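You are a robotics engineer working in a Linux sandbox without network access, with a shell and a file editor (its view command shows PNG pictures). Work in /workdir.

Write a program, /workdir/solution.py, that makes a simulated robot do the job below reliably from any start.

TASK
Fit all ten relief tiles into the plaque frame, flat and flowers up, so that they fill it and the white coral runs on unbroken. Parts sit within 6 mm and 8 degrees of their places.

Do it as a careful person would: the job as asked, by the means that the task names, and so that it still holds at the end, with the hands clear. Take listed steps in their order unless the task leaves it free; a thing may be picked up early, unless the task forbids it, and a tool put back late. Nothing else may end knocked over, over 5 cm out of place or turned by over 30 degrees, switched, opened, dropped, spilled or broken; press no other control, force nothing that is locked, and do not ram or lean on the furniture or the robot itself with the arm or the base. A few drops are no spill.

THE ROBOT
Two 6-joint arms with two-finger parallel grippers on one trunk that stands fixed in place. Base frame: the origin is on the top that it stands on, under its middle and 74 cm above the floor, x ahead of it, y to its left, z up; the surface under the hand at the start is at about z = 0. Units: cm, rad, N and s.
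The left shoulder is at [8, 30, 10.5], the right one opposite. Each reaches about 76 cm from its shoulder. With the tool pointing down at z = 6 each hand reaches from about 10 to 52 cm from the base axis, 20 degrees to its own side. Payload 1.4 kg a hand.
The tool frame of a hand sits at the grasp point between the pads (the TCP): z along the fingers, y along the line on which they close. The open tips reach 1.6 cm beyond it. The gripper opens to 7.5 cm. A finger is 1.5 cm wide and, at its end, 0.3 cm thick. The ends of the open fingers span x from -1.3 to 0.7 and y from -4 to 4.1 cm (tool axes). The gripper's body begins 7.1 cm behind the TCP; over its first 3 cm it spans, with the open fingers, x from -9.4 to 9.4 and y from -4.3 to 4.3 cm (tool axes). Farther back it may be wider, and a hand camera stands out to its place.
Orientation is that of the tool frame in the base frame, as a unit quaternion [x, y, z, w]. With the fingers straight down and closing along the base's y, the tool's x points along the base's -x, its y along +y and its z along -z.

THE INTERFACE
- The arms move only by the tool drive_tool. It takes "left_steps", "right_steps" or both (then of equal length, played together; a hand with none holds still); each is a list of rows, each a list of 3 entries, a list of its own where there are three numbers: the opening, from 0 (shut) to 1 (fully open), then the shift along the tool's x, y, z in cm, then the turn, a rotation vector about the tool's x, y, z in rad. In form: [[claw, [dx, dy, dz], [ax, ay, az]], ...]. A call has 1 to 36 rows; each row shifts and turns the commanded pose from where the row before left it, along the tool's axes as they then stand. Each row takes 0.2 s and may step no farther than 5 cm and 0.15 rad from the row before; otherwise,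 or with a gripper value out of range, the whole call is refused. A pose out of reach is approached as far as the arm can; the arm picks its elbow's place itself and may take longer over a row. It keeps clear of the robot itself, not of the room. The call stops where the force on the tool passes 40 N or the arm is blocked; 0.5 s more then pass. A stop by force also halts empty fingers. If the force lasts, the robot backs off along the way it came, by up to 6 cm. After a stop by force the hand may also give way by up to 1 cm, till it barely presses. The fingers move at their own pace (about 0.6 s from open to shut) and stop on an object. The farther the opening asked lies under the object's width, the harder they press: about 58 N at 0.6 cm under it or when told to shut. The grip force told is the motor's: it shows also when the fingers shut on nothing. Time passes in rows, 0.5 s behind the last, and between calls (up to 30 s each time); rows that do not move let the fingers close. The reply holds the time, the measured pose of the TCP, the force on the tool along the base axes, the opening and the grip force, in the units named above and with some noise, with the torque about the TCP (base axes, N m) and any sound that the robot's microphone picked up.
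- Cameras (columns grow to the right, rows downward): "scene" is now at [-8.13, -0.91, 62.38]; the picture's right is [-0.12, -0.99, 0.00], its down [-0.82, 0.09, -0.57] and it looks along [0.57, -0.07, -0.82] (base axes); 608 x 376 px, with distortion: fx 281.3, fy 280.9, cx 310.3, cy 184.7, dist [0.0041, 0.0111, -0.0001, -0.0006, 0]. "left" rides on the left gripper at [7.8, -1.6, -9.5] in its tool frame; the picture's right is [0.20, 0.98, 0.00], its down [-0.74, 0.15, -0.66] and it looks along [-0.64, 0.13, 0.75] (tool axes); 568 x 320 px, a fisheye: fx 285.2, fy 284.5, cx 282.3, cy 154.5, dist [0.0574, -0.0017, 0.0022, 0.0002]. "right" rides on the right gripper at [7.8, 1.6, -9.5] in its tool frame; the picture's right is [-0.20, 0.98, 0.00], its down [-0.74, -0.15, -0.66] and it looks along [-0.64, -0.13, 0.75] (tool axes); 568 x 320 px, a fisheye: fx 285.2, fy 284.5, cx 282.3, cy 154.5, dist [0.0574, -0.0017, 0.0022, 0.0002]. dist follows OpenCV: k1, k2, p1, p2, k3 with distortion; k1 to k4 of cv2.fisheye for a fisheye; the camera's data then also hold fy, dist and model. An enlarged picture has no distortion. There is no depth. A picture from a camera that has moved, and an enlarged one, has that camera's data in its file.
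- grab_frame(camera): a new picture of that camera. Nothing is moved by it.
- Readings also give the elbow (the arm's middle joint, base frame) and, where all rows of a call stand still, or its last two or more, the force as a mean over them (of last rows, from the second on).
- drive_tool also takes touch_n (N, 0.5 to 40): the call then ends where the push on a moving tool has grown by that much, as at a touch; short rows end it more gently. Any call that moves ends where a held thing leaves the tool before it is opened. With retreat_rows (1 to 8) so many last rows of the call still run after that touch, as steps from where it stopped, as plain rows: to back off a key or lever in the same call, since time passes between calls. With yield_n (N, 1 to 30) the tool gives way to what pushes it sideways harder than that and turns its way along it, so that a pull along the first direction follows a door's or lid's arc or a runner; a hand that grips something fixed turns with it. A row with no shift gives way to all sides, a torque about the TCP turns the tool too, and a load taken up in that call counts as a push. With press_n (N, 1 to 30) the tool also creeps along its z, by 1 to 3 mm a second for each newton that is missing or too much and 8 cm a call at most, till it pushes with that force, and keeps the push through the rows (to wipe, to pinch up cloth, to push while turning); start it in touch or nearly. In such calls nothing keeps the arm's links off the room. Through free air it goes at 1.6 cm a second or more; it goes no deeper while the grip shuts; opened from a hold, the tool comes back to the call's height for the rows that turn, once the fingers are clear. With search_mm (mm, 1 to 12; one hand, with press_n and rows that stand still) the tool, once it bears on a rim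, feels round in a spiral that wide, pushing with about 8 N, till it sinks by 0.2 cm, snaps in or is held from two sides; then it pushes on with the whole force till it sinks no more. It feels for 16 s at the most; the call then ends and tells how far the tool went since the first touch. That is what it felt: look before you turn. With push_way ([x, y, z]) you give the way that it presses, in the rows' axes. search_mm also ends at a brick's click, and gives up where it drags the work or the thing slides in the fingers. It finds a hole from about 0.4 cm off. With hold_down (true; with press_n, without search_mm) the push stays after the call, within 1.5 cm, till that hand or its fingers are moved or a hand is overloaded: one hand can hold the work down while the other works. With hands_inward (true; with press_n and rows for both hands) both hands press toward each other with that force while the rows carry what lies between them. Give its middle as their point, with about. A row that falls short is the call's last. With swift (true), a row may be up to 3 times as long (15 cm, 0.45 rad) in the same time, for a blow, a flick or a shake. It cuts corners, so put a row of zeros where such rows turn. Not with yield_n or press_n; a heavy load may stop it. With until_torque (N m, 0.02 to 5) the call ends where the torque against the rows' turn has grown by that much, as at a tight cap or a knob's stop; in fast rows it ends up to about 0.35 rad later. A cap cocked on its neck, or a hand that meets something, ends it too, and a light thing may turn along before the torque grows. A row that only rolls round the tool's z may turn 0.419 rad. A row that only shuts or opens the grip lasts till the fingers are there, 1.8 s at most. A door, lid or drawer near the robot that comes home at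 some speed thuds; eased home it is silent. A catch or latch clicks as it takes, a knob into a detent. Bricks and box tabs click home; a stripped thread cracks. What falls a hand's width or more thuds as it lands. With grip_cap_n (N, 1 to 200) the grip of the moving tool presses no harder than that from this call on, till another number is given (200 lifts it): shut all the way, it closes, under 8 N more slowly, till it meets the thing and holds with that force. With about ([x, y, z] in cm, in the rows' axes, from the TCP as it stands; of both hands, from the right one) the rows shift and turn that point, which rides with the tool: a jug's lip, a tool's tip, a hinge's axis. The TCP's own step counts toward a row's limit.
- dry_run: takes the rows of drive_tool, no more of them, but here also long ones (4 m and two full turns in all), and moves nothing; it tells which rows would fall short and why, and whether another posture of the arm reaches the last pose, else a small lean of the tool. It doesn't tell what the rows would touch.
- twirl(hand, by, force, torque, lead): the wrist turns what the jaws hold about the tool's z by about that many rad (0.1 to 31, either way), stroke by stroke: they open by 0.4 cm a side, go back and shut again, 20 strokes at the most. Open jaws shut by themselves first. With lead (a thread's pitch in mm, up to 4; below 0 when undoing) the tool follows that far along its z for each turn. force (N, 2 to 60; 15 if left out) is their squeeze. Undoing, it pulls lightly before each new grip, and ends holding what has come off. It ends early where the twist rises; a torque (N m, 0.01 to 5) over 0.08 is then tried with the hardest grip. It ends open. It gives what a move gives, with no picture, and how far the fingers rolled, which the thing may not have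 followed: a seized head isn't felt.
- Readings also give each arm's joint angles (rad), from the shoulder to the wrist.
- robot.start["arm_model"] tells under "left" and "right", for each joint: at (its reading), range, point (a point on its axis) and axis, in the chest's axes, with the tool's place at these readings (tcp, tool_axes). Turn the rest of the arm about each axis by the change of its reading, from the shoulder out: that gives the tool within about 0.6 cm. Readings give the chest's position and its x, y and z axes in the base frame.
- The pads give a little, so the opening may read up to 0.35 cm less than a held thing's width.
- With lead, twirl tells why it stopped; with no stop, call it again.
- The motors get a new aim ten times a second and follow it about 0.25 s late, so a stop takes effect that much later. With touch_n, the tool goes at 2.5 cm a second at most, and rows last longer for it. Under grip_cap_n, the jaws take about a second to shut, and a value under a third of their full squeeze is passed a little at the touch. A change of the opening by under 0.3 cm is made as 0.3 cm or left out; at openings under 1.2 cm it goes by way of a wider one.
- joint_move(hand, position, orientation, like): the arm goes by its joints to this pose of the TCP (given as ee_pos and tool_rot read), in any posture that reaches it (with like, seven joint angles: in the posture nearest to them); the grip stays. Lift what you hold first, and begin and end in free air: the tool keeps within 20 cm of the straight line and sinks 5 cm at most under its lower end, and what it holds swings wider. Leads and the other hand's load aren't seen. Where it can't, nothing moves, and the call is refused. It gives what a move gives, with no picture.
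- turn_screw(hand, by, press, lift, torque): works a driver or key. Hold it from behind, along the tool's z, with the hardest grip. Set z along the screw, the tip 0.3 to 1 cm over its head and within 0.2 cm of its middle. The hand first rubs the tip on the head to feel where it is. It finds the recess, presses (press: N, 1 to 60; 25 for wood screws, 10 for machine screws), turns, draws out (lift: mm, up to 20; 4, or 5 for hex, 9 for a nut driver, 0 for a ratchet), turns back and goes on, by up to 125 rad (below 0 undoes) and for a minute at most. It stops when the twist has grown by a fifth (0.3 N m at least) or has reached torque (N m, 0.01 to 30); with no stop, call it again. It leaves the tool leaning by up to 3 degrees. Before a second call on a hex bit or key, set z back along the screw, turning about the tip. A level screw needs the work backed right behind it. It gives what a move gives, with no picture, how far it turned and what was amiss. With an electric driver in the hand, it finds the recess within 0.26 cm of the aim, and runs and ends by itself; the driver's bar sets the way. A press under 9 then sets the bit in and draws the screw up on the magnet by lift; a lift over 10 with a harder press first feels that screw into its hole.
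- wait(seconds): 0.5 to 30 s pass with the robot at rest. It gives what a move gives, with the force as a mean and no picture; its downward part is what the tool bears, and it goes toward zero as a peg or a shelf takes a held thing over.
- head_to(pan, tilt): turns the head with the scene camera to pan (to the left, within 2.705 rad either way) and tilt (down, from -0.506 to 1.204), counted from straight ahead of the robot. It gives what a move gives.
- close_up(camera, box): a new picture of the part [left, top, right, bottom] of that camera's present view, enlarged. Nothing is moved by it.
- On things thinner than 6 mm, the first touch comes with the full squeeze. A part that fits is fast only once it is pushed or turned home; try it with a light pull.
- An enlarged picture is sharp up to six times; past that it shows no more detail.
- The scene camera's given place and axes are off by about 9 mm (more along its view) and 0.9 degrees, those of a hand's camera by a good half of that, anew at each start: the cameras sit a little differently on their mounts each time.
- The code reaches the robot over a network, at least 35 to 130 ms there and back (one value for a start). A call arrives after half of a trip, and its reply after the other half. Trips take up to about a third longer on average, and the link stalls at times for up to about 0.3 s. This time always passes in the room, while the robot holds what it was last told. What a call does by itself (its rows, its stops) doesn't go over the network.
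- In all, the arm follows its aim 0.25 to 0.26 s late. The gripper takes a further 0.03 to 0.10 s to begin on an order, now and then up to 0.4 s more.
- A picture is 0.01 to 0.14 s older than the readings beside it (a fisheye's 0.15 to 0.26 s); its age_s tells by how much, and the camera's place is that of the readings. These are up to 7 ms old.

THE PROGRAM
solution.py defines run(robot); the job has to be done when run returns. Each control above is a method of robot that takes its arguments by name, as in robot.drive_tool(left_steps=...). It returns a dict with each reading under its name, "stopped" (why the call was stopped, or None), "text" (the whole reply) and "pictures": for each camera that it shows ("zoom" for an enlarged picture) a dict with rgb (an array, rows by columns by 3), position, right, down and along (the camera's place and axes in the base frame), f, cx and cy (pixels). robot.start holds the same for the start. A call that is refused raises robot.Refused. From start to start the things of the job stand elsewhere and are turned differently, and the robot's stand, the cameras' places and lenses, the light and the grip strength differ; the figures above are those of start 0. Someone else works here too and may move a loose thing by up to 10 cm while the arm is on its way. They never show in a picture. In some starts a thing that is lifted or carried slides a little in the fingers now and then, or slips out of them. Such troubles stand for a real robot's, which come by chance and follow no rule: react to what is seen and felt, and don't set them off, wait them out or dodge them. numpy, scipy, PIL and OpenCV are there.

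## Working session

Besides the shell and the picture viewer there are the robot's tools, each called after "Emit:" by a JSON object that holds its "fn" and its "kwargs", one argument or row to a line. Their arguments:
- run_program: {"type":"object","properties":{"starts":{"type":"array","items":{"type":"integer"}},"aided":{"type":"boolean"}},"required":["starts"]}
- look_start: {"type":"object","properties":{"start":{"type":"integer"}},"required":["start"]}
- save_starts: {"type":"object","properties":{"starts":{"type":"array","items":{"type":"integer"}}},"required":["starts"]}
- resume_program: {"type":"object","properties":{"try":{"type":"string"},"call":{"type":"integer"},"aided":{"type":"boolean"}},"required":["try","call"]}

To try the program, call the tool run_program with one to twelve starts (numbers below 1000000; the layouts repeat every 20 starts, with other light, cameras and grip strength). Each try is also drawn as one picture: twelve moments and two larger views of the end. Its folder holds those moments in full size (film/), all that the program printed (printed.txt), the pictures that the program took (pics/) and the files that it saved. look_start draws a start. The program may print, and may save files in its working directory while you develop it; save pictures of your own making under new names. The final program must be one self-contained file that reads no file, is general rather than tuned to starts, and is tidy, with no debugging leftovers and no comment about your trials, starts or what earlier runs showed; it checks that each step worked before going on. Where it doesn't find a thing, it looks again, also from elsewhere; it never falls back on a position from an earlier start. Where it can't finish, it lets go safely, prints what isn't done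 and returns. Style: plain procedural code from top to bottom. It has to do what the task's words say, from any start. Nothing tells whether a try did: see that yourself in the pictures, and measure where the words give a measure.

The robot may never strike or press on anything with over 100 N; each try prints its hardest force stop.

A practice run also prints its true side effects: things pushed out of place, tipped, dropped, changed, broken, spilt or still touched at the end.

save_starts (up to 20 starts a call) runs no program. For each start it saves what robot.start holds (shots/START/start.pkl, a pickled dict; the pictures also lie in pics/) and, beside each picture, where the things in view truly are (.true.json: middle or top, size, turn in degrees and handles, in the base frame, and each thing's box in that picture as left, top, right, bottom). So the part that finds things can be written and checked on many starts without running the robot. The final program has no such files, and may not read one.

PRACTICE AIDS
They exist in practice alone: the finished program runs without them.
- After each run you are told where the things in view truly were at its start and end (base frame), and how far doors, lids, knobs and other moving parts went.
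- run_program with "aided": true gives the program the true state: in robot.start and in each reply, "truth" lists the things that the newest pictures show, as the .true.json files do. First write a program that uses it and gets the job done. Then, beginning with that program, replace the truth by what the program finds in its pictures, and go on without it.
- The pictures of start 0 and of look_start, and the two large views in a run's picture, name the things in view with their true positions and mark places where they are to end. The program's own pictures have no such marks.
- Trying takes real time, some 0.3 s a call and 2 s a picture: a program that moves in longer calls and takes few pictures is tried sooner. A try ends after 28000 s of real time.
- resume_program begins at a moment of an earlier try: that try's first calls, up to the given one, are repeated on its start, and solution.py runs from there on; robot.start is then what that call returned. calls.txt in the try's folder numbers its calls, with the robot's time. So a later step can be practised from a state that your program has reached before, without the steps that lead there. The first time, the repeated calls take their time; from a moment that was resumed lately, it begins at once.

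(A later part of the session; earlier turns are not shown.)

```bash
cd /workdir && sed -n 80,199p src/a_parts.py | cut -c1-200; cat src/c_arm.py
```

```text
            points.append(np.r_[a + (b - a) * s / length, (b - a) / length, channel])
    return np.array(points)


# ---------------------------------------------------------------- the parts

# Outlines of the tiles in the finished picture, about the middle of the frame's opening.
OUTLINES = [np.array(corners) for corners in (
    [(1.173, -8.414), (7.870, -8.414), (6.585, -1.268), (3.739, -1.089), (0.539, -5.417)],
    [(-12.414, 0.681), (-8.687, 1.354), (-5.887, 8.414), (-12.414, 8.414)],
    [(0.423, -5.284), (3.596, -0.993), (0.993, 2.560), (-0.703, 2.757), (-4.782, -1.494), (-4.446, -2.315)],
    [(8.044, -8.414), (12.414, -8.414), (12.414, -0.295), (9.035, 0.321), (6.751, -1.222)],
    [(-4.747, -1.209), (-0.805, 2.900), (-4.624, 8.414), (-5.702, 8.414), (-8.513, 1.328)],
    [(-8.463, -8.414), (0.997, -8.414), (0.371, -5.454), (-4.483, -2.494)],
    [(9.081, 0.487), (12.414, -0.120), (12.414, 8.414), (7.132, 8.414)],
    [(-12.414, -8.414), (-8.670, -8.414), (-4.608, -2.373), (-5.096, -1.181), (-8.618, 1.192), (-12.414, 0.506)],
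    [(-0.610, 2.919), (1.054, 2.726), (5.859, 8.414), (-4.415, 8.414)],
    [(3.754, -0.918), (6.627, -1.098), (8.914, 0.447), (6.955, 8.414), (6.084, 8.414), (1.175, 2.603)],
)]
# What lies across each side of each tile.
RIM = -1
NEIGHBOURS = [
    [RIM, 3, 9, 2, 5], [7, 4, RIM, RIM], [0, 9, 8, 4, 7, 5], [RIM, RIM, 6, 9, 0], [2, 8, RIM, 1, 7],
    [RIM, 0, 2, 7], [3, RIM, RIM, 9], [RIM, 5, 2, 4, 1, RIM], [2, 9, RIM, 4], [0, 3, 6, RIM, 8, 2],
]
ORDER = [1, 7, 5, 4, 8, 2, 0, 9, 6, 3]
THICKNESS = 0.8
PLAY = 0.08
OPENING = np.array([12.5, 8.5])
RIM_WIDTH = 2.0
RIM_HEIGHT = 2.3
RIM_ABOVE_FACES = 0.25
# The colour channels that tell the tiles, the coral and the wood apart.
BLUE, DIM, WARM, WOOD = range(4)

# A tile's own origin is on its face, under the flower, which stands at its centroid.
MOMENTS = [cv2.moments(outline.astype(np.float32)) for outline in OUTLINES]
HOMES = [np.array([m["m10"], m["m01"], 0]) / m["m00"] for m in MOMENTS]
SHAPES = [flat(outline) - home for outline, home in zip(OUTLINES, HOMES)]
EDGES = [trace(shape, 0.15, BLUE) for shape in SHAPES]
FLOWER = np.array([(1.55 * np.cos(a), 1.55 * np.sin(a), z) for a in np.arange(12) * np.pi / 6 for z in (0, 2.0)])

# The frame's origin is in the middle of its opening, level with the faces of the seated tiles.
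INNER_EDGE = trace(flat(rectangle(OPENING + 0.02)[::-1], RIM_ABOVE_FACES), 0.2, WARM)
OUTER_EDGE = trace(flat(rectangle(OPENING + RIM_WIDTH + 0.06), RIM_ABOVE_FACES), 0.4, WARM)
FLOOR_EDGE = trace(flat(rectangle(OPENING + 0.07)[::-1], -THICKNESS), 0.2, WOOD)
TILE_AT_WALL = [np.argmax([cv2.pointPolygonTest(outline.astype(np.float32), tuple(point), True) for outline in OUTLINES])
                for point in INNER_EDGE[:, :2]]

# What is known of the robot and of the work.
readings = {}    # the newest reply of the robot
command = {}     # hand -> pose that it was last told
jaws = {}        # hand -> opening that it was last told
mount = {}       # hand -> pose of its camera in the tool frame
fingertip = {}   # hand -> point between the front corners of the fingertips, in the tool frame
plaque = {}      # camera -> pose of the frame as that camera last saw it
coral = {}       # tile -> edge points of the coral on its face
loose = {}       # tile -> pose where it lies
seated = {}      # tile -> (x, y, turn) off its place in the frame


def in_frame(tile, offset):
    return planar(HOMES[tile] + offset)


def contacts(tile):
    """For both ends of each side: the neighbour, the gap, and how either one's offset narrows it."""
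    outline = OUTLINES[tile]
    for other, a, b in zip(NEIGHBOURS[tile], outline, np.roll(outline, -1, 0)):
        nx, ny = np.array([b[1] - a[1], a[0] - b[0]]) / norm(b - a)
        for x, y in (a, b):
            own, theirs = (np.array([nx, ny, ny * (x - HOMES[k][0]) - nx * (y - HOMES[k][1])]) for k in (tile, other))
            yield other, PLAY if other == RIM else 2 * PLAY, own, theirs


def free_room(tile):
    """Rows and gaps such that gaps - rows @ offset is the clearance of a tile to what is there now."""
    rows, gaps = [], []
    for other, gap, own, theirs in contacts(tile):
        if other == RIM or other in seated:
            rows.append(own)
            gaps.append(gap + (0 if other == RIM else theirs @ seated[other]))
    return np.reshape(rows, (-1, 3)), np.array(gaps)


def maximise(gains, rows, gaps, limits):
    """The x within its limits and with rows @ x <= gaps that gains most, kept small where it is free."""
    limits = np.r_[limits, limits]
    cost = np.r_[-gains, gains] + 0.006 / limits
    x = linprog(cost, np.c_[rows, -rows], gaps, bounds=np.c_[0 * limits, limits]).x
    return x[:len(gains)] - x[len(gains):]


def best_entry(tile):
    """The offset at which a tile goes in with most clearance, and that clearance."""
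    rows, gaps = free_room(tile)
    rows = np.c_[rows, np.ones(len(rows))]
    x = maximise(np.array([0, 0, 0, 1]), rows, np.maximum(gaps, -0.25), [0.45, 0.45, 0.03, 0.3])
    return x[:3], x[3]


def resting_offsets():
    """Where to leave each tile, within its play, so that the later ones find most room."""
    rows, gaps = [], []
    for tile in ORDER:
        for other, gap, own, theirs in contacts(tile):
            for entering in (0, 1):
                if not entering or other == RIM or ORDER.index(other) < ORDER.index(tile):
                    row = np.zeros((3, 10, 3))    # offsets at rest, offsets on entry, clearances
                    row[entering, tile] = own
                    row[0, other] -= theirs * (other != RIM)
                    row[2, tile, 0] = entering
                    rows.append(row.ravel())
                    gaps.append(gap)
    gains = np.r_[np.zeros(60), [1, 0, 0] * 10]
    limits = [0.25, 0.25, 0.02] * 10 + [0.45, 0.45, 0.03] * 10 + [0.27] * 30
    return maximise(gains, np.array(rows), gaps, limits)[:30].reshape(10, 3)


RESTS = resting_offsets()


# ---------------------------------------------------------------- the arms

SIDE = {"left": 1, "right": -1}
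OTHER = {"left": "right", "right": "left"}
DOWN = pose((0, np.pi, 0))
WRIST_TO_TCP = np.array([4.4, 0, 16.63])
UPPER_ARM, FOREARM = 26.4, np.hypot(24.5, 6)
RELEASED, OPEN = 0.5, 0.62


def tool_pose(hand, joints):
    yaw, shoulder, elbow, pitch, swing, roll = joints
    return (pose((0, 0, yaw), (6, 30 * SIDE[hand], 10.5)) @ pose((0, shoulder, 0), (2, 0, 0))
            @ pose((0, elbow - np.pi / 2, 0), (0, 0, UPPER_ARM)) @ pose((0, pitch - np.pi / 2, 0), (24.5, 0, 6))
            @ pose((swing, 0, 0), (0, 0, -7.4)) @ pose((0, 0, roll)) @ DOWN @ pose(at=WRIST_TO_TCP))


def joint_angles(hand, tools):
    """The six joint angles for one or many tool poses, and how much reach is left."""
    axes = tools[..., :3, :3]
    wrist = tools[..., :3, 3] - axes @ WRIST_TO_TCP - (6, 30 * SIDE[hand], 10.5)
    yaw = np.arctan2(wrist[..., 1], wrist[..., 0])
    cos, sin = np.cos(yaw)[..., None], np.sin(yaw)[..., None]
    outward, sideways = cos * axes[..., 0, :] + sin * axes[..., 1, :], cos * axes[..., 1, :] - sin * axes[..., 0, :]
    lean = np.arctan2(-outward[..., 2], -axes[..., 2, 2])
    out, high = np.hypot(wrist[..., 0], wrist[..., 1]) - 2 + 7.4 * np.sin(lean), wrist[..., 2] + 7.4 * np.cos(lean)
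    bend = np.arccos(np.clip((out ** 2 + high ** 2 - UPPER_ARM ** 2 - FOREARM ** 2) / (2 * UPPER_ARM * FOREARM), -1, 1))
    shoulder = np.arctan2(out, high) - np.arctan2(FOREARM * np.sin(bend), UPPER_ARM + FOREARM * np.cos(bend))
    elbow = bend + np.arctan2(6, 24.5)
    joints = (yaw, shoulder, elbow, lean + np.pi - shoulder - elbow,
              np.arcsin(np.clip(sideways[..., 2], -1, 1)), np.arctan2(-sideways[..., 0], sideways[..., 1]))
    return np.stack(joints, -1), UPPER_ARM + FOREARM - np.hypot(out, high)


def strain(hand, tools, ground):
    """Near 0 for easy tool poses; 1 and more at a joint's end, near the robot itself or near the ground."""
    joints, reach = joint_angles(hand, tools)
    neck, lens, corner, other_corner = (tools[..., :3, :] @ point for point in (
        (-4.4, 0, -9, 1), (7.8, -1.6 * SIDE[hand], -9.5, 1), (-9.4, 4.3, -7.1, 1), (-9.4, -4.3, -7.1, 1)))
    base = (6, 30 * SIDE[hand])
    margins = np.array([
        (reach - 0.6) / 0.9, (3.05 - joints[..., 2]) / 0.08, (1.53 - abs(joints[..., 3])) / 0.06,
        (2.05 - abs(joints[..., 5])) / 0.09, norm(neck[..., :2] - base, axis=-1) - 14,
        norm(lens[..., :2] - base, axis=-1) - 8, norm(tools[..., :2, 3], axis=-1) - 13,
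        norm(lens[..., :2], axis=-1) - 7, norm(corner[..., :2], axis=-1) - 6, norm(other_corner[..., :2], axis=-1) - 6,
        (np.minimum(lens[..., 2] - 2.3, np.minimum(corner[..., 2], other_corner[..., 2])) - ground - 2.4) / 0.6])
    return np.where(margins > 0, np.exp(-abs(margins)), 1 - 3 * margins).sum(0)


def raised(hand, tool, height):
    """The tool pose that much higher, leaning outward and drawn in as far as the arm needs."""
    yaw = joint_angles(hand, tool)[0][0]
    cos, sin = np.cos(yaw), np.sin(yaw)
    ways = np.array([(lean, back) for lean in np.arange(0, 0.41, 0.05) for back in (-3, 0, 2, 4, 7)])
    options = np.array([nudge(tool, np.array([-back * cos, -back * sin, height, lean * sin, -lean * cos, 0]))
                        for lean, back in ways])
    return options[np.argmin(strain(hand, options, tool[2, 3] - 2) + 2.5 * ways[:, 0] + 0.1 * abs(ways[:, 1]))]


def drawn_up(tool, height):
    """The tool pose moved upward within the plane between its fingers."""
    across = tool[:3, 1]
    return pose(at=height * (np.array([0, 0, 1]) - across[2] * across)) @ tool


def measured(hand):
    return pose(Rotation.from_quat(readings[hand + "_tool_rot"]).as_rotvec(), readings[hand + "_ee_pos"])


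def drive(robot, hand, path, **options):
    """Leads the tool through the poses; returns why it was stopped, or None."""
    for start in range(0, len(path), 36):
        rows = []
        for target in path[start:start + 36]:
            step = difference(np.eye(4), inv(command[hand]) @ target)
            rows.append([jaws[hand], step[:3].tolist(), step[3:].tolist()])
            command[hand] = target
        readings.update(robot.drive_tool(**{hand + "_steps": rows}, **options))
        if readings["stopped"] or distance(command[hand], measured(hand), 20) > 2.3:
            command[hand] = measured(hand)
            return readings["stopped"] or "the arm fell short"
    return None


def eased(length):
    """Shares of a way that start and end gently, for a way that is so many full steps long."""
    count = int(1.6 * length) + 1
    return (1 - np.cos(np.pi * np.arange(1, count + 1) / count)) / 2


def line(start, end, step=1.5):
    change = difference(start, end)
    return [nudge(start, share * change) for share in eased(max(norm(change[:3]) / step, norm(change[3:]) / 0.1))]


def arc(hand, start, end):
    """A way between two poses by the joints, on which the tool's height changes evenly."""
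    a, b = joint_angles(hand, start)[0], joint_angles(hand, end)[0]
    rest_a, rest_b = difference(tool_pose(hand, a), start), difference(tool_pose(hand, b), end)
    for length in range(1, 200):
        path = []
        for share in eased(length):
            path.append(nudge(tool_pose(hand, a + share * (b - a)), rest_a + share * (rest_b - rest_a)))
            path[-1][2, 3] = start[2, 3] + share * (end[2, 3] - start[2, 3])
        if all(norm(step[:3]) < 4.5 and norm(step[3:]) < 0.14 for step in map(difference, [start] + path, path)):
            break
    return path


def move(robot, hand, path, **options):
    reason = drive(robot, hand, path + path[-1:], **options)
    if reason:
        raise Trouble(reason)


def steer(robot, hand, goal, tolerance):
    """Takes the tool to a goal in free air, correcting it by its readings; returns how it trails its command."""
    boost = np.array([0.06, 0.06, 0.06, 0.002, 0.002, 0.002])
    aim = planned = nudge(command[hand], difference(measured(hand), goal))
    for _ in range(6):
        if joint_angles(hand, aim)[1] < 0.1:
            raise Trouble("the arm does not reach that far")
        move(robot, hand, line(command[hand], aim))
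        error = difference(measured(hand), goal)
        aim = nudge(aim, error + np.clip(error, -boost, boost))
        if norm(error * (1, 1, 0.5, 4, 4, 4)) < tolerance or distance(planned, aim, 10) > 1.3:
            break
    return difference(measured(hand), command[hand])


def lower(robot, hand):
    """Lowers the tool till it stops twice at one height, as the joints' friction can feel like a touch."""
    before = np.inf
    for _ in range(6):
        start = command[hand]
        drive(robot, hand, line(start, up(-4) @ start, 0.5), touch_n=4)
        height = measured(hand)[2, 3]
        command[hand] = up(height - start[2, 3]) @ start
        if height > before - 0.3:
            break
        before = height


def set_jaws(robot, hand, opening):
    jaws[hand] = opening
    drive(robot, hand, [command[hand]] * (7 if opening == 0 else 3), grip_cap_n=28)


def holds_flower(hand):
    return jaws[hand] == 0 and 2.1 < readings[hand + "_finger_gap"] < 3.4


def rise(robot, hand):
    """Lifts the hand, with what it holds, above everything on the table."""
    if command[hand][2, 3] < 9.5:
        drive(robot, hand, line(command[hand], raised(hand, command[hand], 10.5 - command[hand][2, 3])))


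def park(robot, hand):
    """Swings the arm out behind the shoulder, where it hides nothing and is in nothing's way."""
    goal = tool_pose(hand, (2.3 * SIDE[hand], 0.55, 1.15, 1.25, 0, 0))
    if distance(command[hand], goal, 1) > 2:
        rise(robot, hand)
        drive(robot, hand, arc(hand, command[hand], goal))


def enlarge(robot, camera, box):
    return robot.close_up(camera=camera, box=[int(side) for side in box])["pictures"]["zoom"]


def hand_picture(robot, hand, whole):
    """The whole of what a hand's camera sees, or the square in its middle."""
    height, width = robot.start["pictures"][hand]["rgb"].shape[:2]
    margin = 0 if whole else (width - height) / 2
    return enlarge(robot, hand, (margin, 0, width - margin, height))


def look(robot, hand):
    """The hand camera's view with the gripper blanked out, and the tool's pose at that moment."""
    view = make_view(with_inset(hand_picture(robot, hand, True), hand_picture(robot, hand, False)))
    tool = view["pose"] @ inv(mount[hand])
    return covered(view, [apply(tool, body) for body in hand_bodies(hand, readings[hand + "_finger_gap"])]), tool


def calibrate(robot, hand):
    """Finds where the hand's camera sees the fingertips, with the table behind them averaged out."""
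    park(robot, OTHER[hand])
    pictures = []
    for yaw, roll in ((0.2, 0), (-0.1, 0.7), (-0.4, -0.7), (-0.7, 0), (-1, 0.7), (-1, -0.7), (-0.4, 1.4), (0, -1.4)):
        goal = tool_pose(hand, (yaw * SIDE[hand], 0.1, 1.7, 1.35, 0, roll))
        drive(robot, hand, arc(hand, command[hand], goal) + [goal] * 2)
        pictures.append(hand_picture(robot, hand, False))
        view = make_view(dict(pictures[-1], rgb=np.mean([picture["rgb"] for picture in pictures], 0)))
        view["pose"] = mount[hand] = inv(measured(hand)) @ view["pose"]
        point = measure_fingertips(view, readings[hand + "_finger_gap"])
        if point is not None:
            fingertip[hand] = point
            if len(pictures) >= 4:
                break
```

```bash
cd /workdir && cat src/d_plan.py src/e_task.py
```

```text
# ---------------------------------------------------------------- choosing a grasp

HOLDS = np.array([(turn, lean) for turn in np.radians(np.arange(0, 360, 10)) for lean in np.arange(-0.36, 0.73, 0.09)])
CLEAR_OF_FLOWER = 3.0


def grasps(hand):
    """Tool poses about a tile that pinch its flower with the fingertips just above the face."""
    pad = fingertip[hand] + (-0.8, 0, -0.6)
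    return np.array([pose((0, 0, turn), (0, 0, 0.4 + 0.6 * np.cos(lean) + max(0.8 * np.sin(lean), -0.25 * np.sin(lean))))
                     @ pose((0, -lean, 0)) @ DOWN @ pose(at=-pad) for turn, lean in HOLDS])


def grasp_costs(hand, where, options):
    """How hard each grasp is on a tile that lies there, and on the way up from it."""
    tools = where[..., None, :, :] @ options
    ground = where[..., 2, 3, None]
    return np.maximum(strain(hand, tools, ground), strain(hand, up(CLEAR_OF_FLOWER) @ tools, ground))


def seating_costs(hand, tile, options):
    """How hard it is to seat the tile with each grasp, and how little of the frame is then in view."""
    frame = plaque.get(hand, plaque["scene"])
    where = frame @ in_frame(tile, 0)
    sides = np.linspace(flat(rectangle(OPENING)), np.roll(flat(rectangle(OPENING)), 1, 0), 12)
    corners = np.concatenate([apply(frame, sides), np.ones((12, 4, 1))], -1)
    local = np.einsum("gij,psj->gpsi", inv(where @ options @ mount[hand]), corners)
    across, down = (local[..., i] / np.maximum(local[..., 2], 0.1) for i in (0, 1))
    seen = (np.maximum(abs(across), abs(down)) < 1.55) & (abs(across) > 0.3 + 0.9 * down) & (down < 0.45)
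    third_side = np.sort(seen.sum(1), 1)[:, 1]
    return 2.5 * grasp_costs(hand, where, options) + (abs(HOLDS[:, 1]) / 0.3) ** 3 + 0.5 * np.exp(-third_side / 2)


def choose(tile, hands, spots, near=None):
    """The easiest way on for a tile: (cost, hand, grasp, pose to set it down at or None for its place).

    With spots (x, y, free radius) it may be set down there first, for another grasp or the other hand.
    """
    options = {hand: grasps(hand) for hand in SIDE}
    seating = {hand: seating_costs(hand, tile, options[hand]) for hand in SIDE}
    stops = np.array([pose((0, 0, turn), (x, y, 1.3)) for x, y, _ in spots for turn in np.arange(12) * np.pi / 6])
    if len(spots):
        onward = np.full(len(stops), np.inf)
        for hand in SIDE:
            best = np.argsort(seating[hand])[:60]
            onward = np.minimum(onward, (1.5 * grasp_costs(hand, stops, options[hand][best]) + seating[hand][best]).min(1))
        onward += 1 + np.repeat([np.exp((5.5 - radius) / 1.2) for _, _, radius in spots], 12)
    plans = []
    for hand in hands:
        tools = loose[tile] @ options[hand]
        picking = grasp_costs(hand, loose[tile], options[hand]) + 0.4 * HOLDS[:, 1] ** 2 + 4 * tools[:, 2, 1] ** 2
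        if near is not None:
            picking += 0.5 * norm((tools - near)[:, :3, :3], axis=(1, 2))
        best = np.argmin(picking + seating[hand])
        plans.append((picking[best] + seating[hand][best], hand, options[hand][best], None))
        if len(spots):
            best = np.argsort(picking)[:25]
            costs = picking[best] + 1.5 * grasp_costs(hand, stops, options[hand][best]) + onward[:, None]
            stop, grasp = np.unravel_index(np.argmin(costs), costs.shape)
            plans.append((costs[stop, grasp], hand, options[hand][best[grasp]], stops[stop]))
    return min(plans, key=first)


# ---------------------------------------------------------------- looking over the table

def scene_view(robot, pan):
    for hand in SIDE:
        park(robot, hand)
    robot.head_to(pan=pan, tilt=0.9)
    robot.wait(seconds=0.5)
    return make_view(robot.grab_frame(camera="scene")["pictures"]["scene"])


def zoom_on(robot, wide, points):
    """An enlarged scene picture around some points."""
    pixels = project(wide, points)
    size = np.array(wide["hidden"].shape[::-1])
    half = size / 2 * np.clip(max(np.ptp(pixels, axis=0) / size) * 1.1, 0.14, 1)
    middle = np.clip((pixels.min(0) + pixels.max(0)) / 2, half, size - half)
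    return make_view(enlarge(robot, "scene", np.r_[middle - half, middle + half]))


def look_down(robot, place):
    """Looks down on a place with the hand that reaches it best; returns that hand and its view."""
    plane = pose(at=place)
    costs = {hand: grasp_costs(hand, up(8) @ plane, grasps(hand)) + (HOLDS[:, 1] - 0.2) ** 2 for hand in SIDE}
    hand = min(SIDE, key=lambda hand: costs[hand].min())
    park(robot, OTHER[hand])
    jaws[hand] = 1.0
    goal = up(9) @ plane @ grasps(hand)[costs[hand].argmin()]
    drive(robot, hand, arc(hand, command[hand], goal) + [goal] * 2)
    return hand, look(robot, hand)[0]


def find_frame(robot):
    """Finds the frame with the scene camera; returns an enlarged view of it, with and without its flowers."""
    for pan in (0, 0.3, -0.3):
        wide = scene_view(robot, pan)
        for guess in frame_guesses(wide, (35, 0, RIM_HEIGHT - RIM_ABOVE_FACES), 28):
            view = zoom_on(robot, wide, apply(guess, flat(rectangle(OPENING + 3.5))))
            with suppress(Trouble):
                return view, follow_plaque(view, "scene", guess)
    raise Trouble("the frame is not to be seen")


def check_seated(robot):
    """Checks the seated tiles with the scene camera, and the doubtful ones again from close by."""
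    overview, _ = find_frame(robot)
    for tile in list(seated):
        place = plaque["scene"] @ in_frame(tile, seated[tile])
        if not lies_home(overview, "scene", tile, place)[0]:
            hand, view = look_down(robot, place[:3, 3])
            follow_plaque(view, hand)
            judge(view, hand, tile, plaque[hand] @ in_frame(tile, seated[tile]))


def survey(robot):
    """Finds the tiles that lie about; returns the places of blue things that it is unsure of."""
    shares, unsure = {}, []
    wanted = [tile for tile in ORDER if tile not in seated]
    inside = seated_slabs(plaque["scene"])
    for pan in (0, 0.7, -0.7):
        if all(shares.get(tile, 0) > 0.65 for tile in wanted):
            break
        wide = scene_view(robot, pan)
        points = grid(np.arange(0, 72, 0.5), np.arange(-72, 72, 0.5), 1.3)
        channels, shown = sample(covered(wide, inside), project(wide, points))
        blue = shown & (channels[..., BLUE] > 8) & (norm(points, axis=-1) > 10)
        count, labels = cv2.connectedComponents(cv2.dilate(blue.astype(np.uint8), np.ones((5, 5))))
        for patch in (points[blue & (labels == label)] for label in range(1, count)):
            middle = patch.mean(0)
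            if len(patch) < 5 or any(norm(middle[:2] - loose[tile][:2, 3]) < 5 for tile in shares if shares[tile] > 0.65):
                continue
            view = zoom_on(robot, wide, np.r_[patch, [middle - (7, 7, 0), middle + (7, 7, 0)]])
            share, tile, where = identify(view, wanted, pose(at=middle), 6, inside)
            if share > max(shares.get(tile, 0), 0.5):
                shares[tile], loose[tile] = share, where
            unsure.append(middle)
    return [place for place in unsure if all(norm(place[:2] - loose[tile][:2, 3]) > 5 for tile in shares)]


def search(robot, tile):
    """Looks for a tile with the scene camera, and then all over the table with the hands' cameras."""
    sweep = [np.array([x, y, 1.3]) for x in (24, 46) for y in (-48, -24, 0, 24, 48)]
    unsure = survey(robot)
    if tile not in loose and tile in coral:
        share, where = pick_out(find_frame(robot)[1], tile, plaque["scene"] @ up(2), 16, (-2, 2))
        if share > 0.45:
            loose[tile] = where
    for place in unsure + sweep:
        if tile in loose:
            break
        hand, view = look_down(robot, place)
        wanted = [other for other in ORDER if other not in seated and other not in loose]
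        share, found, where = identify(view, wanted, pose(at=place), 15, seated_slabs(plaque.get(hand, plaque["scene"])))
        if share > 0.55:
            loose[found] = where


def free_spots(robot):
    """Even patches of the work surface on which a tile can be set down: (x, y, free radius)."""
    points, radius = even_ground(scene_view(robot, 0))
    spots = []
    while radius.max() > 3.5 and len(spots) < 150:
        best = np.unravel_index(radius.argmax(), radius.shape)
        spots.append((*points[best][:2], radius[best]))
        radius[norm(points - points[best], axis=-1) < 3.2] = 0
    return spots


# ---------------------------------------------------------------- handling a tile

def at_frame(tile):
    return all(abs(apply(inv(plaque["scene"]), loose[tile][:3, 3])[:2]) < OPENING + 4)


def sight_tile(robot, hand, tile):
    """Finds the tile with the hand camera, also if it has been moved; returns the view and the tool's pose."""
    view, tool = look(robot, hand)
    where, share = max(fit_tile(view, tile, loose[tile]),
                       fit_tile(view, tile, loose[tile], reaches=(0.4, 0.25, 0.15, 0.1)), key=second)
    among_others = at_frame(tile) and tile in coral
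    if share < 0.6 and not among_others:
        others = seated_slabs(plaque.get(hand, plaque["scene"]))
        found, _, there = identify(view, [tile], pose(at=loose[tile][:3, 3]), 14, others)
        share, where = max((share, where), (found, there), key=first)
    if among_others and share < 0.7:
        share, where = pick_out(follow_plaque(view, hand), tile, loose[tile], 7, (-2.5, 0, 2.5))
    elif share < 0.5 and tile in coral:
        share, where = max((share, where), pick_out(view, tile, loose[tile], 7, (-2.5, 0, 2.5)), key=first)
    if share < 0.45:
        del loose[tile]
        raise Trouble("the tile is not where it was seen")
    loose[tile] = where
    if share > 0.55 and not among_others:
        learn_coral(view, tile, where)
    return view, tool


def sight_held(robot, hand, tile, grip):
    """Finds the held tile in a new picture; returns the view without it, the tool's pose and the tile's."""
    if not holds_flower(hand):
        raise Trouble("the tile has left the fingers")
    view, tool = look(robot, hand)
    where, share = fit_tile(view, tile, tool @ grip, (0.5, 0.5, 0.5, 0.1, 0.1, 0.1), (0.35, 0.25, 0.15, 0.1))
    random = np.random.default_rng(0)
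    for attempt in range(40):
        if share > 0.7 - 0.005 * attempt:
            break
        guess = nudge(tool @ grip, random.normal(0, (0.3, 0.3, 0.3, 0.12, 0.12, 0.15)) * min(attempt / 8, 1.5))
        where, share = max((where, share), fit_tile(view, tile, guess), key=second)
    if share < 0.35:
        raise Trouble("the held tile cannot be made out")
    return covered(view, [slab(tile, where), apply(where, FLOWER)]), tool, where


def take_hold(robot, hand, tile, grasp):
    """Comes down on the tile's flower, looking on the way, and pinches it."""
    for height, tolerance in ((CLEAR_OF_FLOWER, 0.45), (0, 0.26)):
        for _ in range(3):
            steer(robot, hand, drawn_up(loose[tile] @ grasp, height), 0.6 * tolerance)
            before = loose[tile]
            _, tool = sight_tile(robot, hand, tile)
            if norm(loose[tile][:3, 3] - before[:3, 3]) > 2.5:
                raise Trouble("the tile has been moved")
            if distance(tool, drawn_up(loose[tile] @ grasp, height), 4) < tolerance:
                break
    set_jaws(robot, hand, 0)
    if not holds_flower(hand):
        raise Trouble("the fingers missed the flower")


def lift(robot, hand, tile, grasp):
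    """Lifts the tile straight up and then clear of the others; returns its pose in the tool frame."""
    lifted = up(2) @ command[hand]
    move(robot, hand, line(command[hand], lifted, 0.8) + line(lifted, raised(hand, command[hand], 6.3)))
    _, tool, where = sight_held(robot, hand, tile, inv(grasp))
    return inv(tool) @ where


def back_off(robot, hand):
    """Opens the fingers a little and rises clear of the flower."""
    set_jaws(robot, hand, RELEASED)
    clear = drawn_up(command[hand], CLEAR_OF_FLOWER)
    drive(robot, hand, line(command[hand], clear) + [clear])


def lay_down(robot, hand, tile, grip, goal):
    """Lowers the held tile toward a tool pose till it rests, and lets go."""
    drive(robot, hand, line(command[hand], up(3) @ goal))
    lower(robot, hand)
    loose[tile] = measured(hand) @ grip
    back_off(robot, hand)


def set_aside(robot, hand, tile, grip, spot):
    """Lays the held tile on a free spot."""
    move(robot, hand, arc(hand, command[hand], raised(hand, spot @ inv(grip), 6.5)))
    _, tool, where = sight_held(robot, hand, tile, grip)
    lay_down(robot, hand, tile, inv(tool) @ where, spot @ inv(where) @ tool)
    sight_tile(robot, hand, tile)


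def press_toward(robot, hand, goal, trail, wiggle):
    """Moves a tile that may be in touch across and then down toward a tool pose, circling as it sinks."""
    limit = np.array([0.25, 0.25, 0.15, 0.012, 0.012, 0.012])
    goal = nudge(goal, trail + np.clip(difference(measured(hand), command[hand]) - trail, -limit, limit))
    level = up(max(command[hand][2, 3] - goal[2, 3], 0)) @ goal
    path = line(command[hand], level)
    if wiggle:
        path += [nudge(goal, np.array([wiggle * np.cos(1.3 * i), wiggle * np.sin(1.3 * i), 0, 0, 0, 0])
                       + max(1 - i / 5, 0) * difference(goal, level)) for i in range(1, 10)]
    move(robot, hand, path + line(path[-1], goal))


def ease_in(robot, hand, tile, grip):
    """Brings the held tile over its place, eases it in and slides it up to its neighbours; returns its offset."""
    frame = plaque.get(hand, up(1) @ plaque["scene"])
    move(robot, hand, arc(hand, command[hand], raised(hand, frame @ in_frame(tile, 0) @ inv(grip), 5.3)))
    hover, trail, pushes, slides = THICKNESS + RIM_ABOVE_FACES + 0.3, np.zeros(6), 0, 0
    for _ in range(30):
        view, tool, where = sight_held(robot, hand, tile, grip)
        grip = inv(tool) @ where
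        follow_plaque(view, hand)
        offset, heights = lie_in_frame(hand, tile, where)
        entry, _ = best_entry(tile)
        rows, gaps = free_room(tile)
        astray = norm((offset - entry) * (1, 1, 4))
        inside = heights.max() < THICKNESS - 0.25
        goal = plaque[hand] @ in_frame(tile, RESTS[tile] if inside else entry) @ inv(grip)
        if strain(hand, goal, plaque[hand][2, 3]) > 2:
            raise Trouble("the place is out of reach with this grasp")
        if inside:
            if slides == 3 or heights.mean() < 0.2 and norm((offset - RESTS[tile]) * (1, 1, 4)) < 0.1:
                return offset
            press_toward(robot, hand, up(0.05) @ goal, trail, 0)
            slides += 1
        elif heights.min() > 3.8 or astray > 0.8 and heights.min() > hover - 0.4:
            steer(robot, hand, up(3) @ goal, 0.3)
        elif heights.min() < hover + 0.4 and (astray < 0.17 or min(gaps - rows @ offset) > 0.05) and pushes % 4 < 3:
            press_toward(robot, hand, up(min(heights.mean() - 0.5, 0.4)) @ goal, trail, 0.08 + 0.07 * (pushes % 4))
            pushes += 1
        else:
            if heights.min() < hover - 0.4:
                move(robot, hand, line(command[hand], up(hover - heights.min()) @ command[hand]))
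            trail = steer(robot, hand, up(hover) @ goal, 0.08)
            pushes += pushes % 4 == 3
    raise Trouble("the tile does not go in")


def seat(robot, hand, tile, grip):
    """Puts the held tile into its place, lets go and checks that it lies flat there."""
    offset = ease_in(robot, hand, tile, grip)
    back_off(robot, hand)
    seated[tile] = offset
    view, _ = look(robot, hand)
    follow_plaque(view, hand)
    judge(view, hand, tile, plaque[hand] @ in_frame(tile, seated[tile]))
    if tile not in seated:
        raise Trouble("the tile does not lie flat in its place")


def approach(robot, tile):
    """Brings a hand over the tile; returns the hand, its grasp, and a spot if the tile has to be set aside first."""
    spots = []
    cost, hand, grasp, spot = choose(tile, SIDE, spots)
    if cost > 1.6:
        spots = free_spots(robot)
        cost, hand, grasp, spot = choose(tile, SIDE, spots)
    park(robot, OTHER[hand])
    jaws[hand] = OPEN
    for _ in range(3):
        before = loose[tile] @ grasp
        move(robot, hand, arc(hand, command[hand], raised(hand, before, 7.5)))
        view, _ = sight_tile(robot, hand, tile)
        cost, _, grasp, spot = choose(tile, [hand], spots, before)
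        if distance(before, loose[tile] @ grasp, 10) < 5.5:
            break
    if cost > (6 if spots else 2.5):
        raise Trouble("the tile lies otherwise than it seemed")
    if at_frame(tile):
        follow_plaque(covered(view, [slab(tile, loose[tile]), apply(loose[tile], FLOWER)]), hand)
        judge(view, hand, tile, loose[tile])
    return hand, grasp, spot


def advance(robot, tile):
    """Takes a tile to its place, or to a spot from which it can be taken there; tells whether it had to be moved."""
    hand, grasp, spot = approach(robot, tile)
    if tile in seated:
        return False
    take_hold(robot, hand, tile, grasp)
    origin = command[hand]
    try:
        grip = lift(robot, hand, tile, grasp)
        del loose[tile]
        if spot is None:
            seat(robot, hand, tile, grip)
        else:
            set_aside(robot, hand, tile, grip, spot)
    except Trouble:
        if holds_flower(hand):
            rise(robot, hand)
            drive(robot, hand, arc(hand, command[hand], raised(hand, origin, 6.3)))
            lay_down(robot, hand, tile, inv(grasp), origin)
        elif jaws[hand] == 0:
            fallen = measured(hand) @ inv(grasp)
            loose[tile] = pose((0, 0, heading(fallen)), (*fallen[:2, 3], 3))
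        raise
    rise(robot, hand)
    return True


def let_go(robot):
    """Lowers what a hand still holds till it rests, opens the hands and lifts them."""
    for hand in SIDE:
        if holds_flower(hand):
            lower(robot, hand)
        if jaws[hand] == 0:
            set_jaws(robot, hand, RELEASED)
        rise(robot, hand)


# ---------------------------------------------------------------- the job

def fit_in(robot, tile):
    """Keeps at one tile till it is seated; tells whether anything may have been moved."""
    moved = False
    for _ in range(8):
        try:
            if tile not in loose and tile not in seated:
                search(robot, tile)
            if tile not in loose:
                break
            moved |= advance(robot, tile)
        except Trouble as trouble:
            print(f"Tile {tile}: {trouble}.")
            let_go(robot)
            moved = True
    return moved


def run(robot):
    for known in (plaque, coral, loose, seated):
        known.clear()
    readings.update(robot.wait(seconds=0.5))
    for hand in SIDE:
        command[hand], jaws[hand], fingertip[hand] = measured(hand), 1.0, FINGERTIP
    try:
        for hand in SIDE:
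            calibrate(robot, hand)
        find_frame(robot)
        survey(robot)
        for _ in range(4):
            if not any([fit_in(robot, tile) for tile in ORDER]):
                break
            check_seated(robot)
    except (Trouble, robot.Refused) as trouble:
        print(f"Stopped: {trouble}.")
        for hand in SIDE:
            command[hand] = measured(hand)
    let_go(robot)
    for hand in SIDE:
        park(robot, hand)
    left = [tile for tile in sorted(ORDER) if tile not in seated]
    print(f"Not done: tiles {left} are not in their places." if left else "All ten tiles lie flat in their places.")
```

```bash
cd /workdir && cat src/z_debug.py x_drop.py mkexp.py ed.py
```

```text
# DEBUG HARNESS
import pickle as _pk, traceback as _tb, sys as _sys
np.set_printoptions(precision=2,suppress=True,linewidth=200)
_log=open('log.txt','w');_n=[0];_keep=[];_calls=[0];_lastview=[None];_truth=[None]
def say(*a): print('%6.1f c%d'%(readings.get('t',0),_calls[0]),*a,file=_log,flush=True)
def _d(T): return np.r_[T[:3,3],np.degrees(np.arccos(np.clip(T[2,2],-1,1))),np.degrees(heading(T))]
def _wrap(name,after=None,before=None):
    f=globals()[name]
    def g(*a,**k):
        if before: before(*a,**k)
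        r=f(*a,**k)
        if after: after(r,*a,**k)
        return r
    globals()[name]=g
_pics={}
def _mv(r,p):
    _n[0]+=1;r['id']=_n[0];_lastview[0]=r
    _keep.append(dict(id=_n[0],pic={k:v for k,v in p.items() if k!='rgb'},jpg=cv2.imencode('.jpg',p['rgb'].astype(np.uint8),[1,94,cv2.IMWRITE_JPEG_SAMPLING_FACTOR,cv2.IMWRITE_JPEG_SAMPLING_FACTOR_444])[1],draw=[],
      state=_pk.dumps(dict(readings={k:v for k,v in readings.items() if k not in('pictures','text')},command=command,jaws=jaws,mount=mount,fingertip=fingertip,plaque=plaque,loose=loose,seated=seated,coral={k:v.astype(np.float32) for k,v in coral.items()}))))
SAVE_PNG=False
def _draw(view,pts): _keep[view['id']-1]['draw'].append(project(view,pts))
_wrap('make_view',_mv)
_wrap('calibrate',lambda r,ro,h:say('tip',h,fingertip[h]))
_wrap('measure_fingertips',lambda r,v,g:say('  tips',v['id'],r))
_wrap('identify',lambda r,v,t,p,*a:(say('  identify p%d'%v['id'],p[:2,3],'%.2f'%r[0],r[1],None if r[2] is None else _d(r[2])),r[2] is None or _draw(v,apply(r[2],SHAPES[r[1]]))))
_wrap('pick_out',lambda r,v,t,p,*a:(say('  pickout p%d'%v['id'],p[:3,3],'%.2f'%r[0],_d(r[1])),_draw(v,apply(r[1],SHAPES[t]))))
_wrap('survey',lambda r,ro:say('survey',sorted(loose),sorted(seated),r,_d(plaque['scene']) if 'scene' in plaque else None))
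def _ch(r,t,hs,sp,near=None):
    g=r[2];say('choose',t,list(hs),len(sp),'cost %.2f'%r[0],r[1],'lean %.0f'%np.degrees(np.arcsin(-g[2,0])),'q',joint_angles(r[1],loose[t]@g)[0],None if r[3] is None else _d(r[3]),'tile',_d(loose[t]))
_wrap('choose',_ch)
_fits=[]
_wrap('fit_tile',lambda r,v,*a,**k:_fits.append((v['id'],r[1])))
def _fs(): i=_fits[-1][0];s=[b for a,b in _fits if a==i];return 'p%d share %.2f/%d'%(i,max(s),len(s))
_wrap('sight_tile',lambda r,ro,h,t:(say('  sight',t,_fs(),_d(loose[t]),'in tips',(inv(r[1])@loose[t])[:3,3]-fingertip[h],'F',readings[h+'_ft_force'],len(coral.get(t,()))),_draw(_lastview[0],apply(loose[t],SHAPES[t]))))
_wrap('sight_held',lambda r,ro,h,t,g:(say('  held',t,_fs(),'moved',difference(g,inv(r[1])@r[2])*[1,1,1,57,57,57],'gap',readings[h+'_finger_gap'],readings[h+'_grip_force'],'F',readings[h+'_ft_force']),_draw(r[0],apply(r[2],SHAPES[t]))))
_pf=[]
_wrap('fit_plaque',lambda r,v,*a:_pf.append((v['id'],r[0],r[2])))
def _fp(r,v,c,g=None):
    s=[b for a,b,_ in _pf if a==v['id']];r=max([x for x in _pf if x[0]==v['id']],key=lambda x:x[1])[2];say('  plaque p%d'%v['id'],c,'%.2f/%d'%(max(s),len(s)),plaque[c][:3,3],np.degrees(difference(pose((0,0,-np.pi/2)),plaque[c])[3:]),' '.join('%d:%.2f'%(k,x[1]) for k,x in r.items()))
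    for z in (RIM_ABOVE_FACES,-THICKNESS): _draw(v,apply(plaque[c],flat(rectangle(OPENING),z)))
    for t,o in seated.items(): _draw(v,apply(plaque[c]@in_frame(t,o),SHAPES[t]))
_wrap('follow_plaque',_fp)
def _lf(r,h,t,w):
    e,c=best_entry(t);A,b=free_room(t)
    say('    lie',t,'off',r[0]*[1,1,57],'z %.2f..%.2f'%(r[1].min(),r[1].max()),'entry',e*[1,1,57],'clear %.2f of %.2f'%(min(b-A@r[0]),c))
_wrap('lie_in_frame',_lf)
_wrap('seat',lambda r,ro,h,t,g:say('SEATED',t,' '.join('%d:%s'%(k,(o-RESTS[k])*[1,1,57]) for k,o in seated.items())),lambda ro,h,t,g:say('seat',t,h,joint_angles(h,plaque.get(h,plaque['scene'])@in_frame(t,0)@inv(g))[0]))
_wrap('judge',lambda r,v,c,t,g:say('  judge',c,t,_fs(),'OK' if t in seated else 'NO'))
_wrap('look_down',lambda r,ro,p:say('lookdown',p,r[0],sorted(loose)))
_wrap('lies_home',lambda r,v,c,t,g:say('  home',c,t,_fs(),r[0]))
_c0=[0]
_wrap('steer',lambda r,ro,h,g,t:say('    steer',_calls[0]-_c0[0],'err',difference(measured(h),g)*[1,1,1,57,57,57],'trail',r*[1,1,1,57,57,57]),lambda *a:_c0.__setitem__(0,_calls[0]))
_wrap('press_toward',lambda r,ro,h,g,t,w:say('    press',w))
_wrap('lay_down',lambda r,*a:say('SETDOWN'))
_wrap('drive',lambda r,ro,h,p,**k:r and say('  STOP',h,r[:90],difference(p[-1],measured(h)),joint_angles(h,p[-1])[0]))
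_print=print
def print(*a,**k):
    _print(*a,**k)
    if 'file' not in k: say('PRINT',*a)
class _R:
    def __init__(s,r): s.r=r;s.start=r.start;s.Refused=r.Refused
    def __getattr__(s,n):
        f=getattr(s.r,n)
        def g(**k):
            r=f(**k);_calls[0]+=1
            for l in r['text'].split('\n'):
                if 'sound' in l or 'heard' in l or 'microphone' in l: say('  SOUND',l)
            return r
        return g
_run=run
def run(robot):
    try: _run(_R(robot))
    except Exception: say(_tb.format_exc());raise
    finally: _pk.dump(_keep,open('keep.pkl','wb'))
def _run(robot):
    _restore(robot);hand=HAND;tile=TILE;rng=np.random.default_rng(SEED)
    options=grasps(hand);held=None
    for n in range(N):
        if n:
            for k in range(4):
                try:
                    if tile not in loose: search(robot,tile)
                    if tile not in loose: break
                    hand,grasp,spot=approach(robot,tile)
                    if tile in seated: say('FELL IN');del seated[tile];loose[tile]=plaque[hand]@in_frame(tile,0)
                    take_hold(robot,hand,tile,grasp);grip=lift(robot,hand,tile,grasp);del loose[tile];say('RECOVERED',k);break
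                except Trouble as e: say('TROUBLE',e);let_go(robot)
            if not holds_flower(hand): say('GAVE UP');return
        else:
            view,tool=look(robot,hand);grasp=max(options,key=lambda g:fit_tile(view,tile,tool@inv(g))[1]);grip=inv(grasp)
        if n==N-1 and N>1: break
        for _ in range(100):
            goal=plaque[hand]@planar((rng.uniform(-11,11),rng.uniform(-7,7),rng.uniform(-1.5,1.5)))@up(5.8)@inv(grip)
            if strain(hand,goal,2)<.6: break
        path=arc(hand,command[hand],goal);drive(robot,hand,path[:-2]);jaws[hand]=.6;drive(robot,hand,path[-2:]+[goal])
        fallen=measured(hand)@inv(grasp);loose[tile]=pose((0,0,heading(fallen)),(*fallen[:2,3],3));say('DROP',n,_d(loose[tile]),_d(inv(plaque[hand])@loose[tile]))
        let_go(robot)
        if N==1:
            for turn in (0,.6,-.6):
                g=nudge(raised(hand,loose[tile]@grasp,7.5),np.array([0,0,0,0,0,turn]));drive(robot,hand,arc(hand,command[hand],g)+[g]);v,_=look(robot,hand);follow_plaque(v,hand)
            find_frame(robot);return
    seat(robot,hand,tile,grip);rise(robot,hand);check_seated(robot);say('END',sorted(seated))
import sys,pickle,base64,subprocess,zlib
from show import load
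run,pic,body=sys.argv[1],int(sys.argv[2]),sys.argv[3]
subprocess.run('./build.sh',shell=True)
st=pickle.loads(load(run)[pic-1]['state']);del st['readings']
import numpy as np
st={n:{k:(v.tolist() if hasattr(v,'tolist') else v) for k,v in d.items()} for n,d in st.items()}
open('solution.py','a').write(f'''
_STATE={base64.b64encode(zlib.compress(pickle.dumps(st)))!r}
def _restore(robot):
    import base64,zlib
    for n,d in _pk.loads(zlib.decompress(base64.b64decode(_STATE))).items():
        globals()[n].clear();globals()[n].update({{k:np.array(v) if isinstance(v,list) else v for k,v in d.items()}})
    readings.update(robot.wait(seconds=0.5));robot.start=dict(pictures={{h:dict(rgb=np.zeros((320,568,3))) for h in SIDE}})
'''+' '*0+''.join(f'{a}\n' for a in sys.argv[4:])+open(body).read())
def sub(path,pairs):
    s=open(path).read()
    for a,b in pairs:
        if isinstance(a,tuple):
            i=s.index(a[0]);j=s.index(a[1],i) if a[1] else len(s);s=s[:i]+b+s[j:]
        else:
            assert s.count(a)==1,(a,s.count(a));s=s.replace(a,b)
    open(path,'w').write(s)
```

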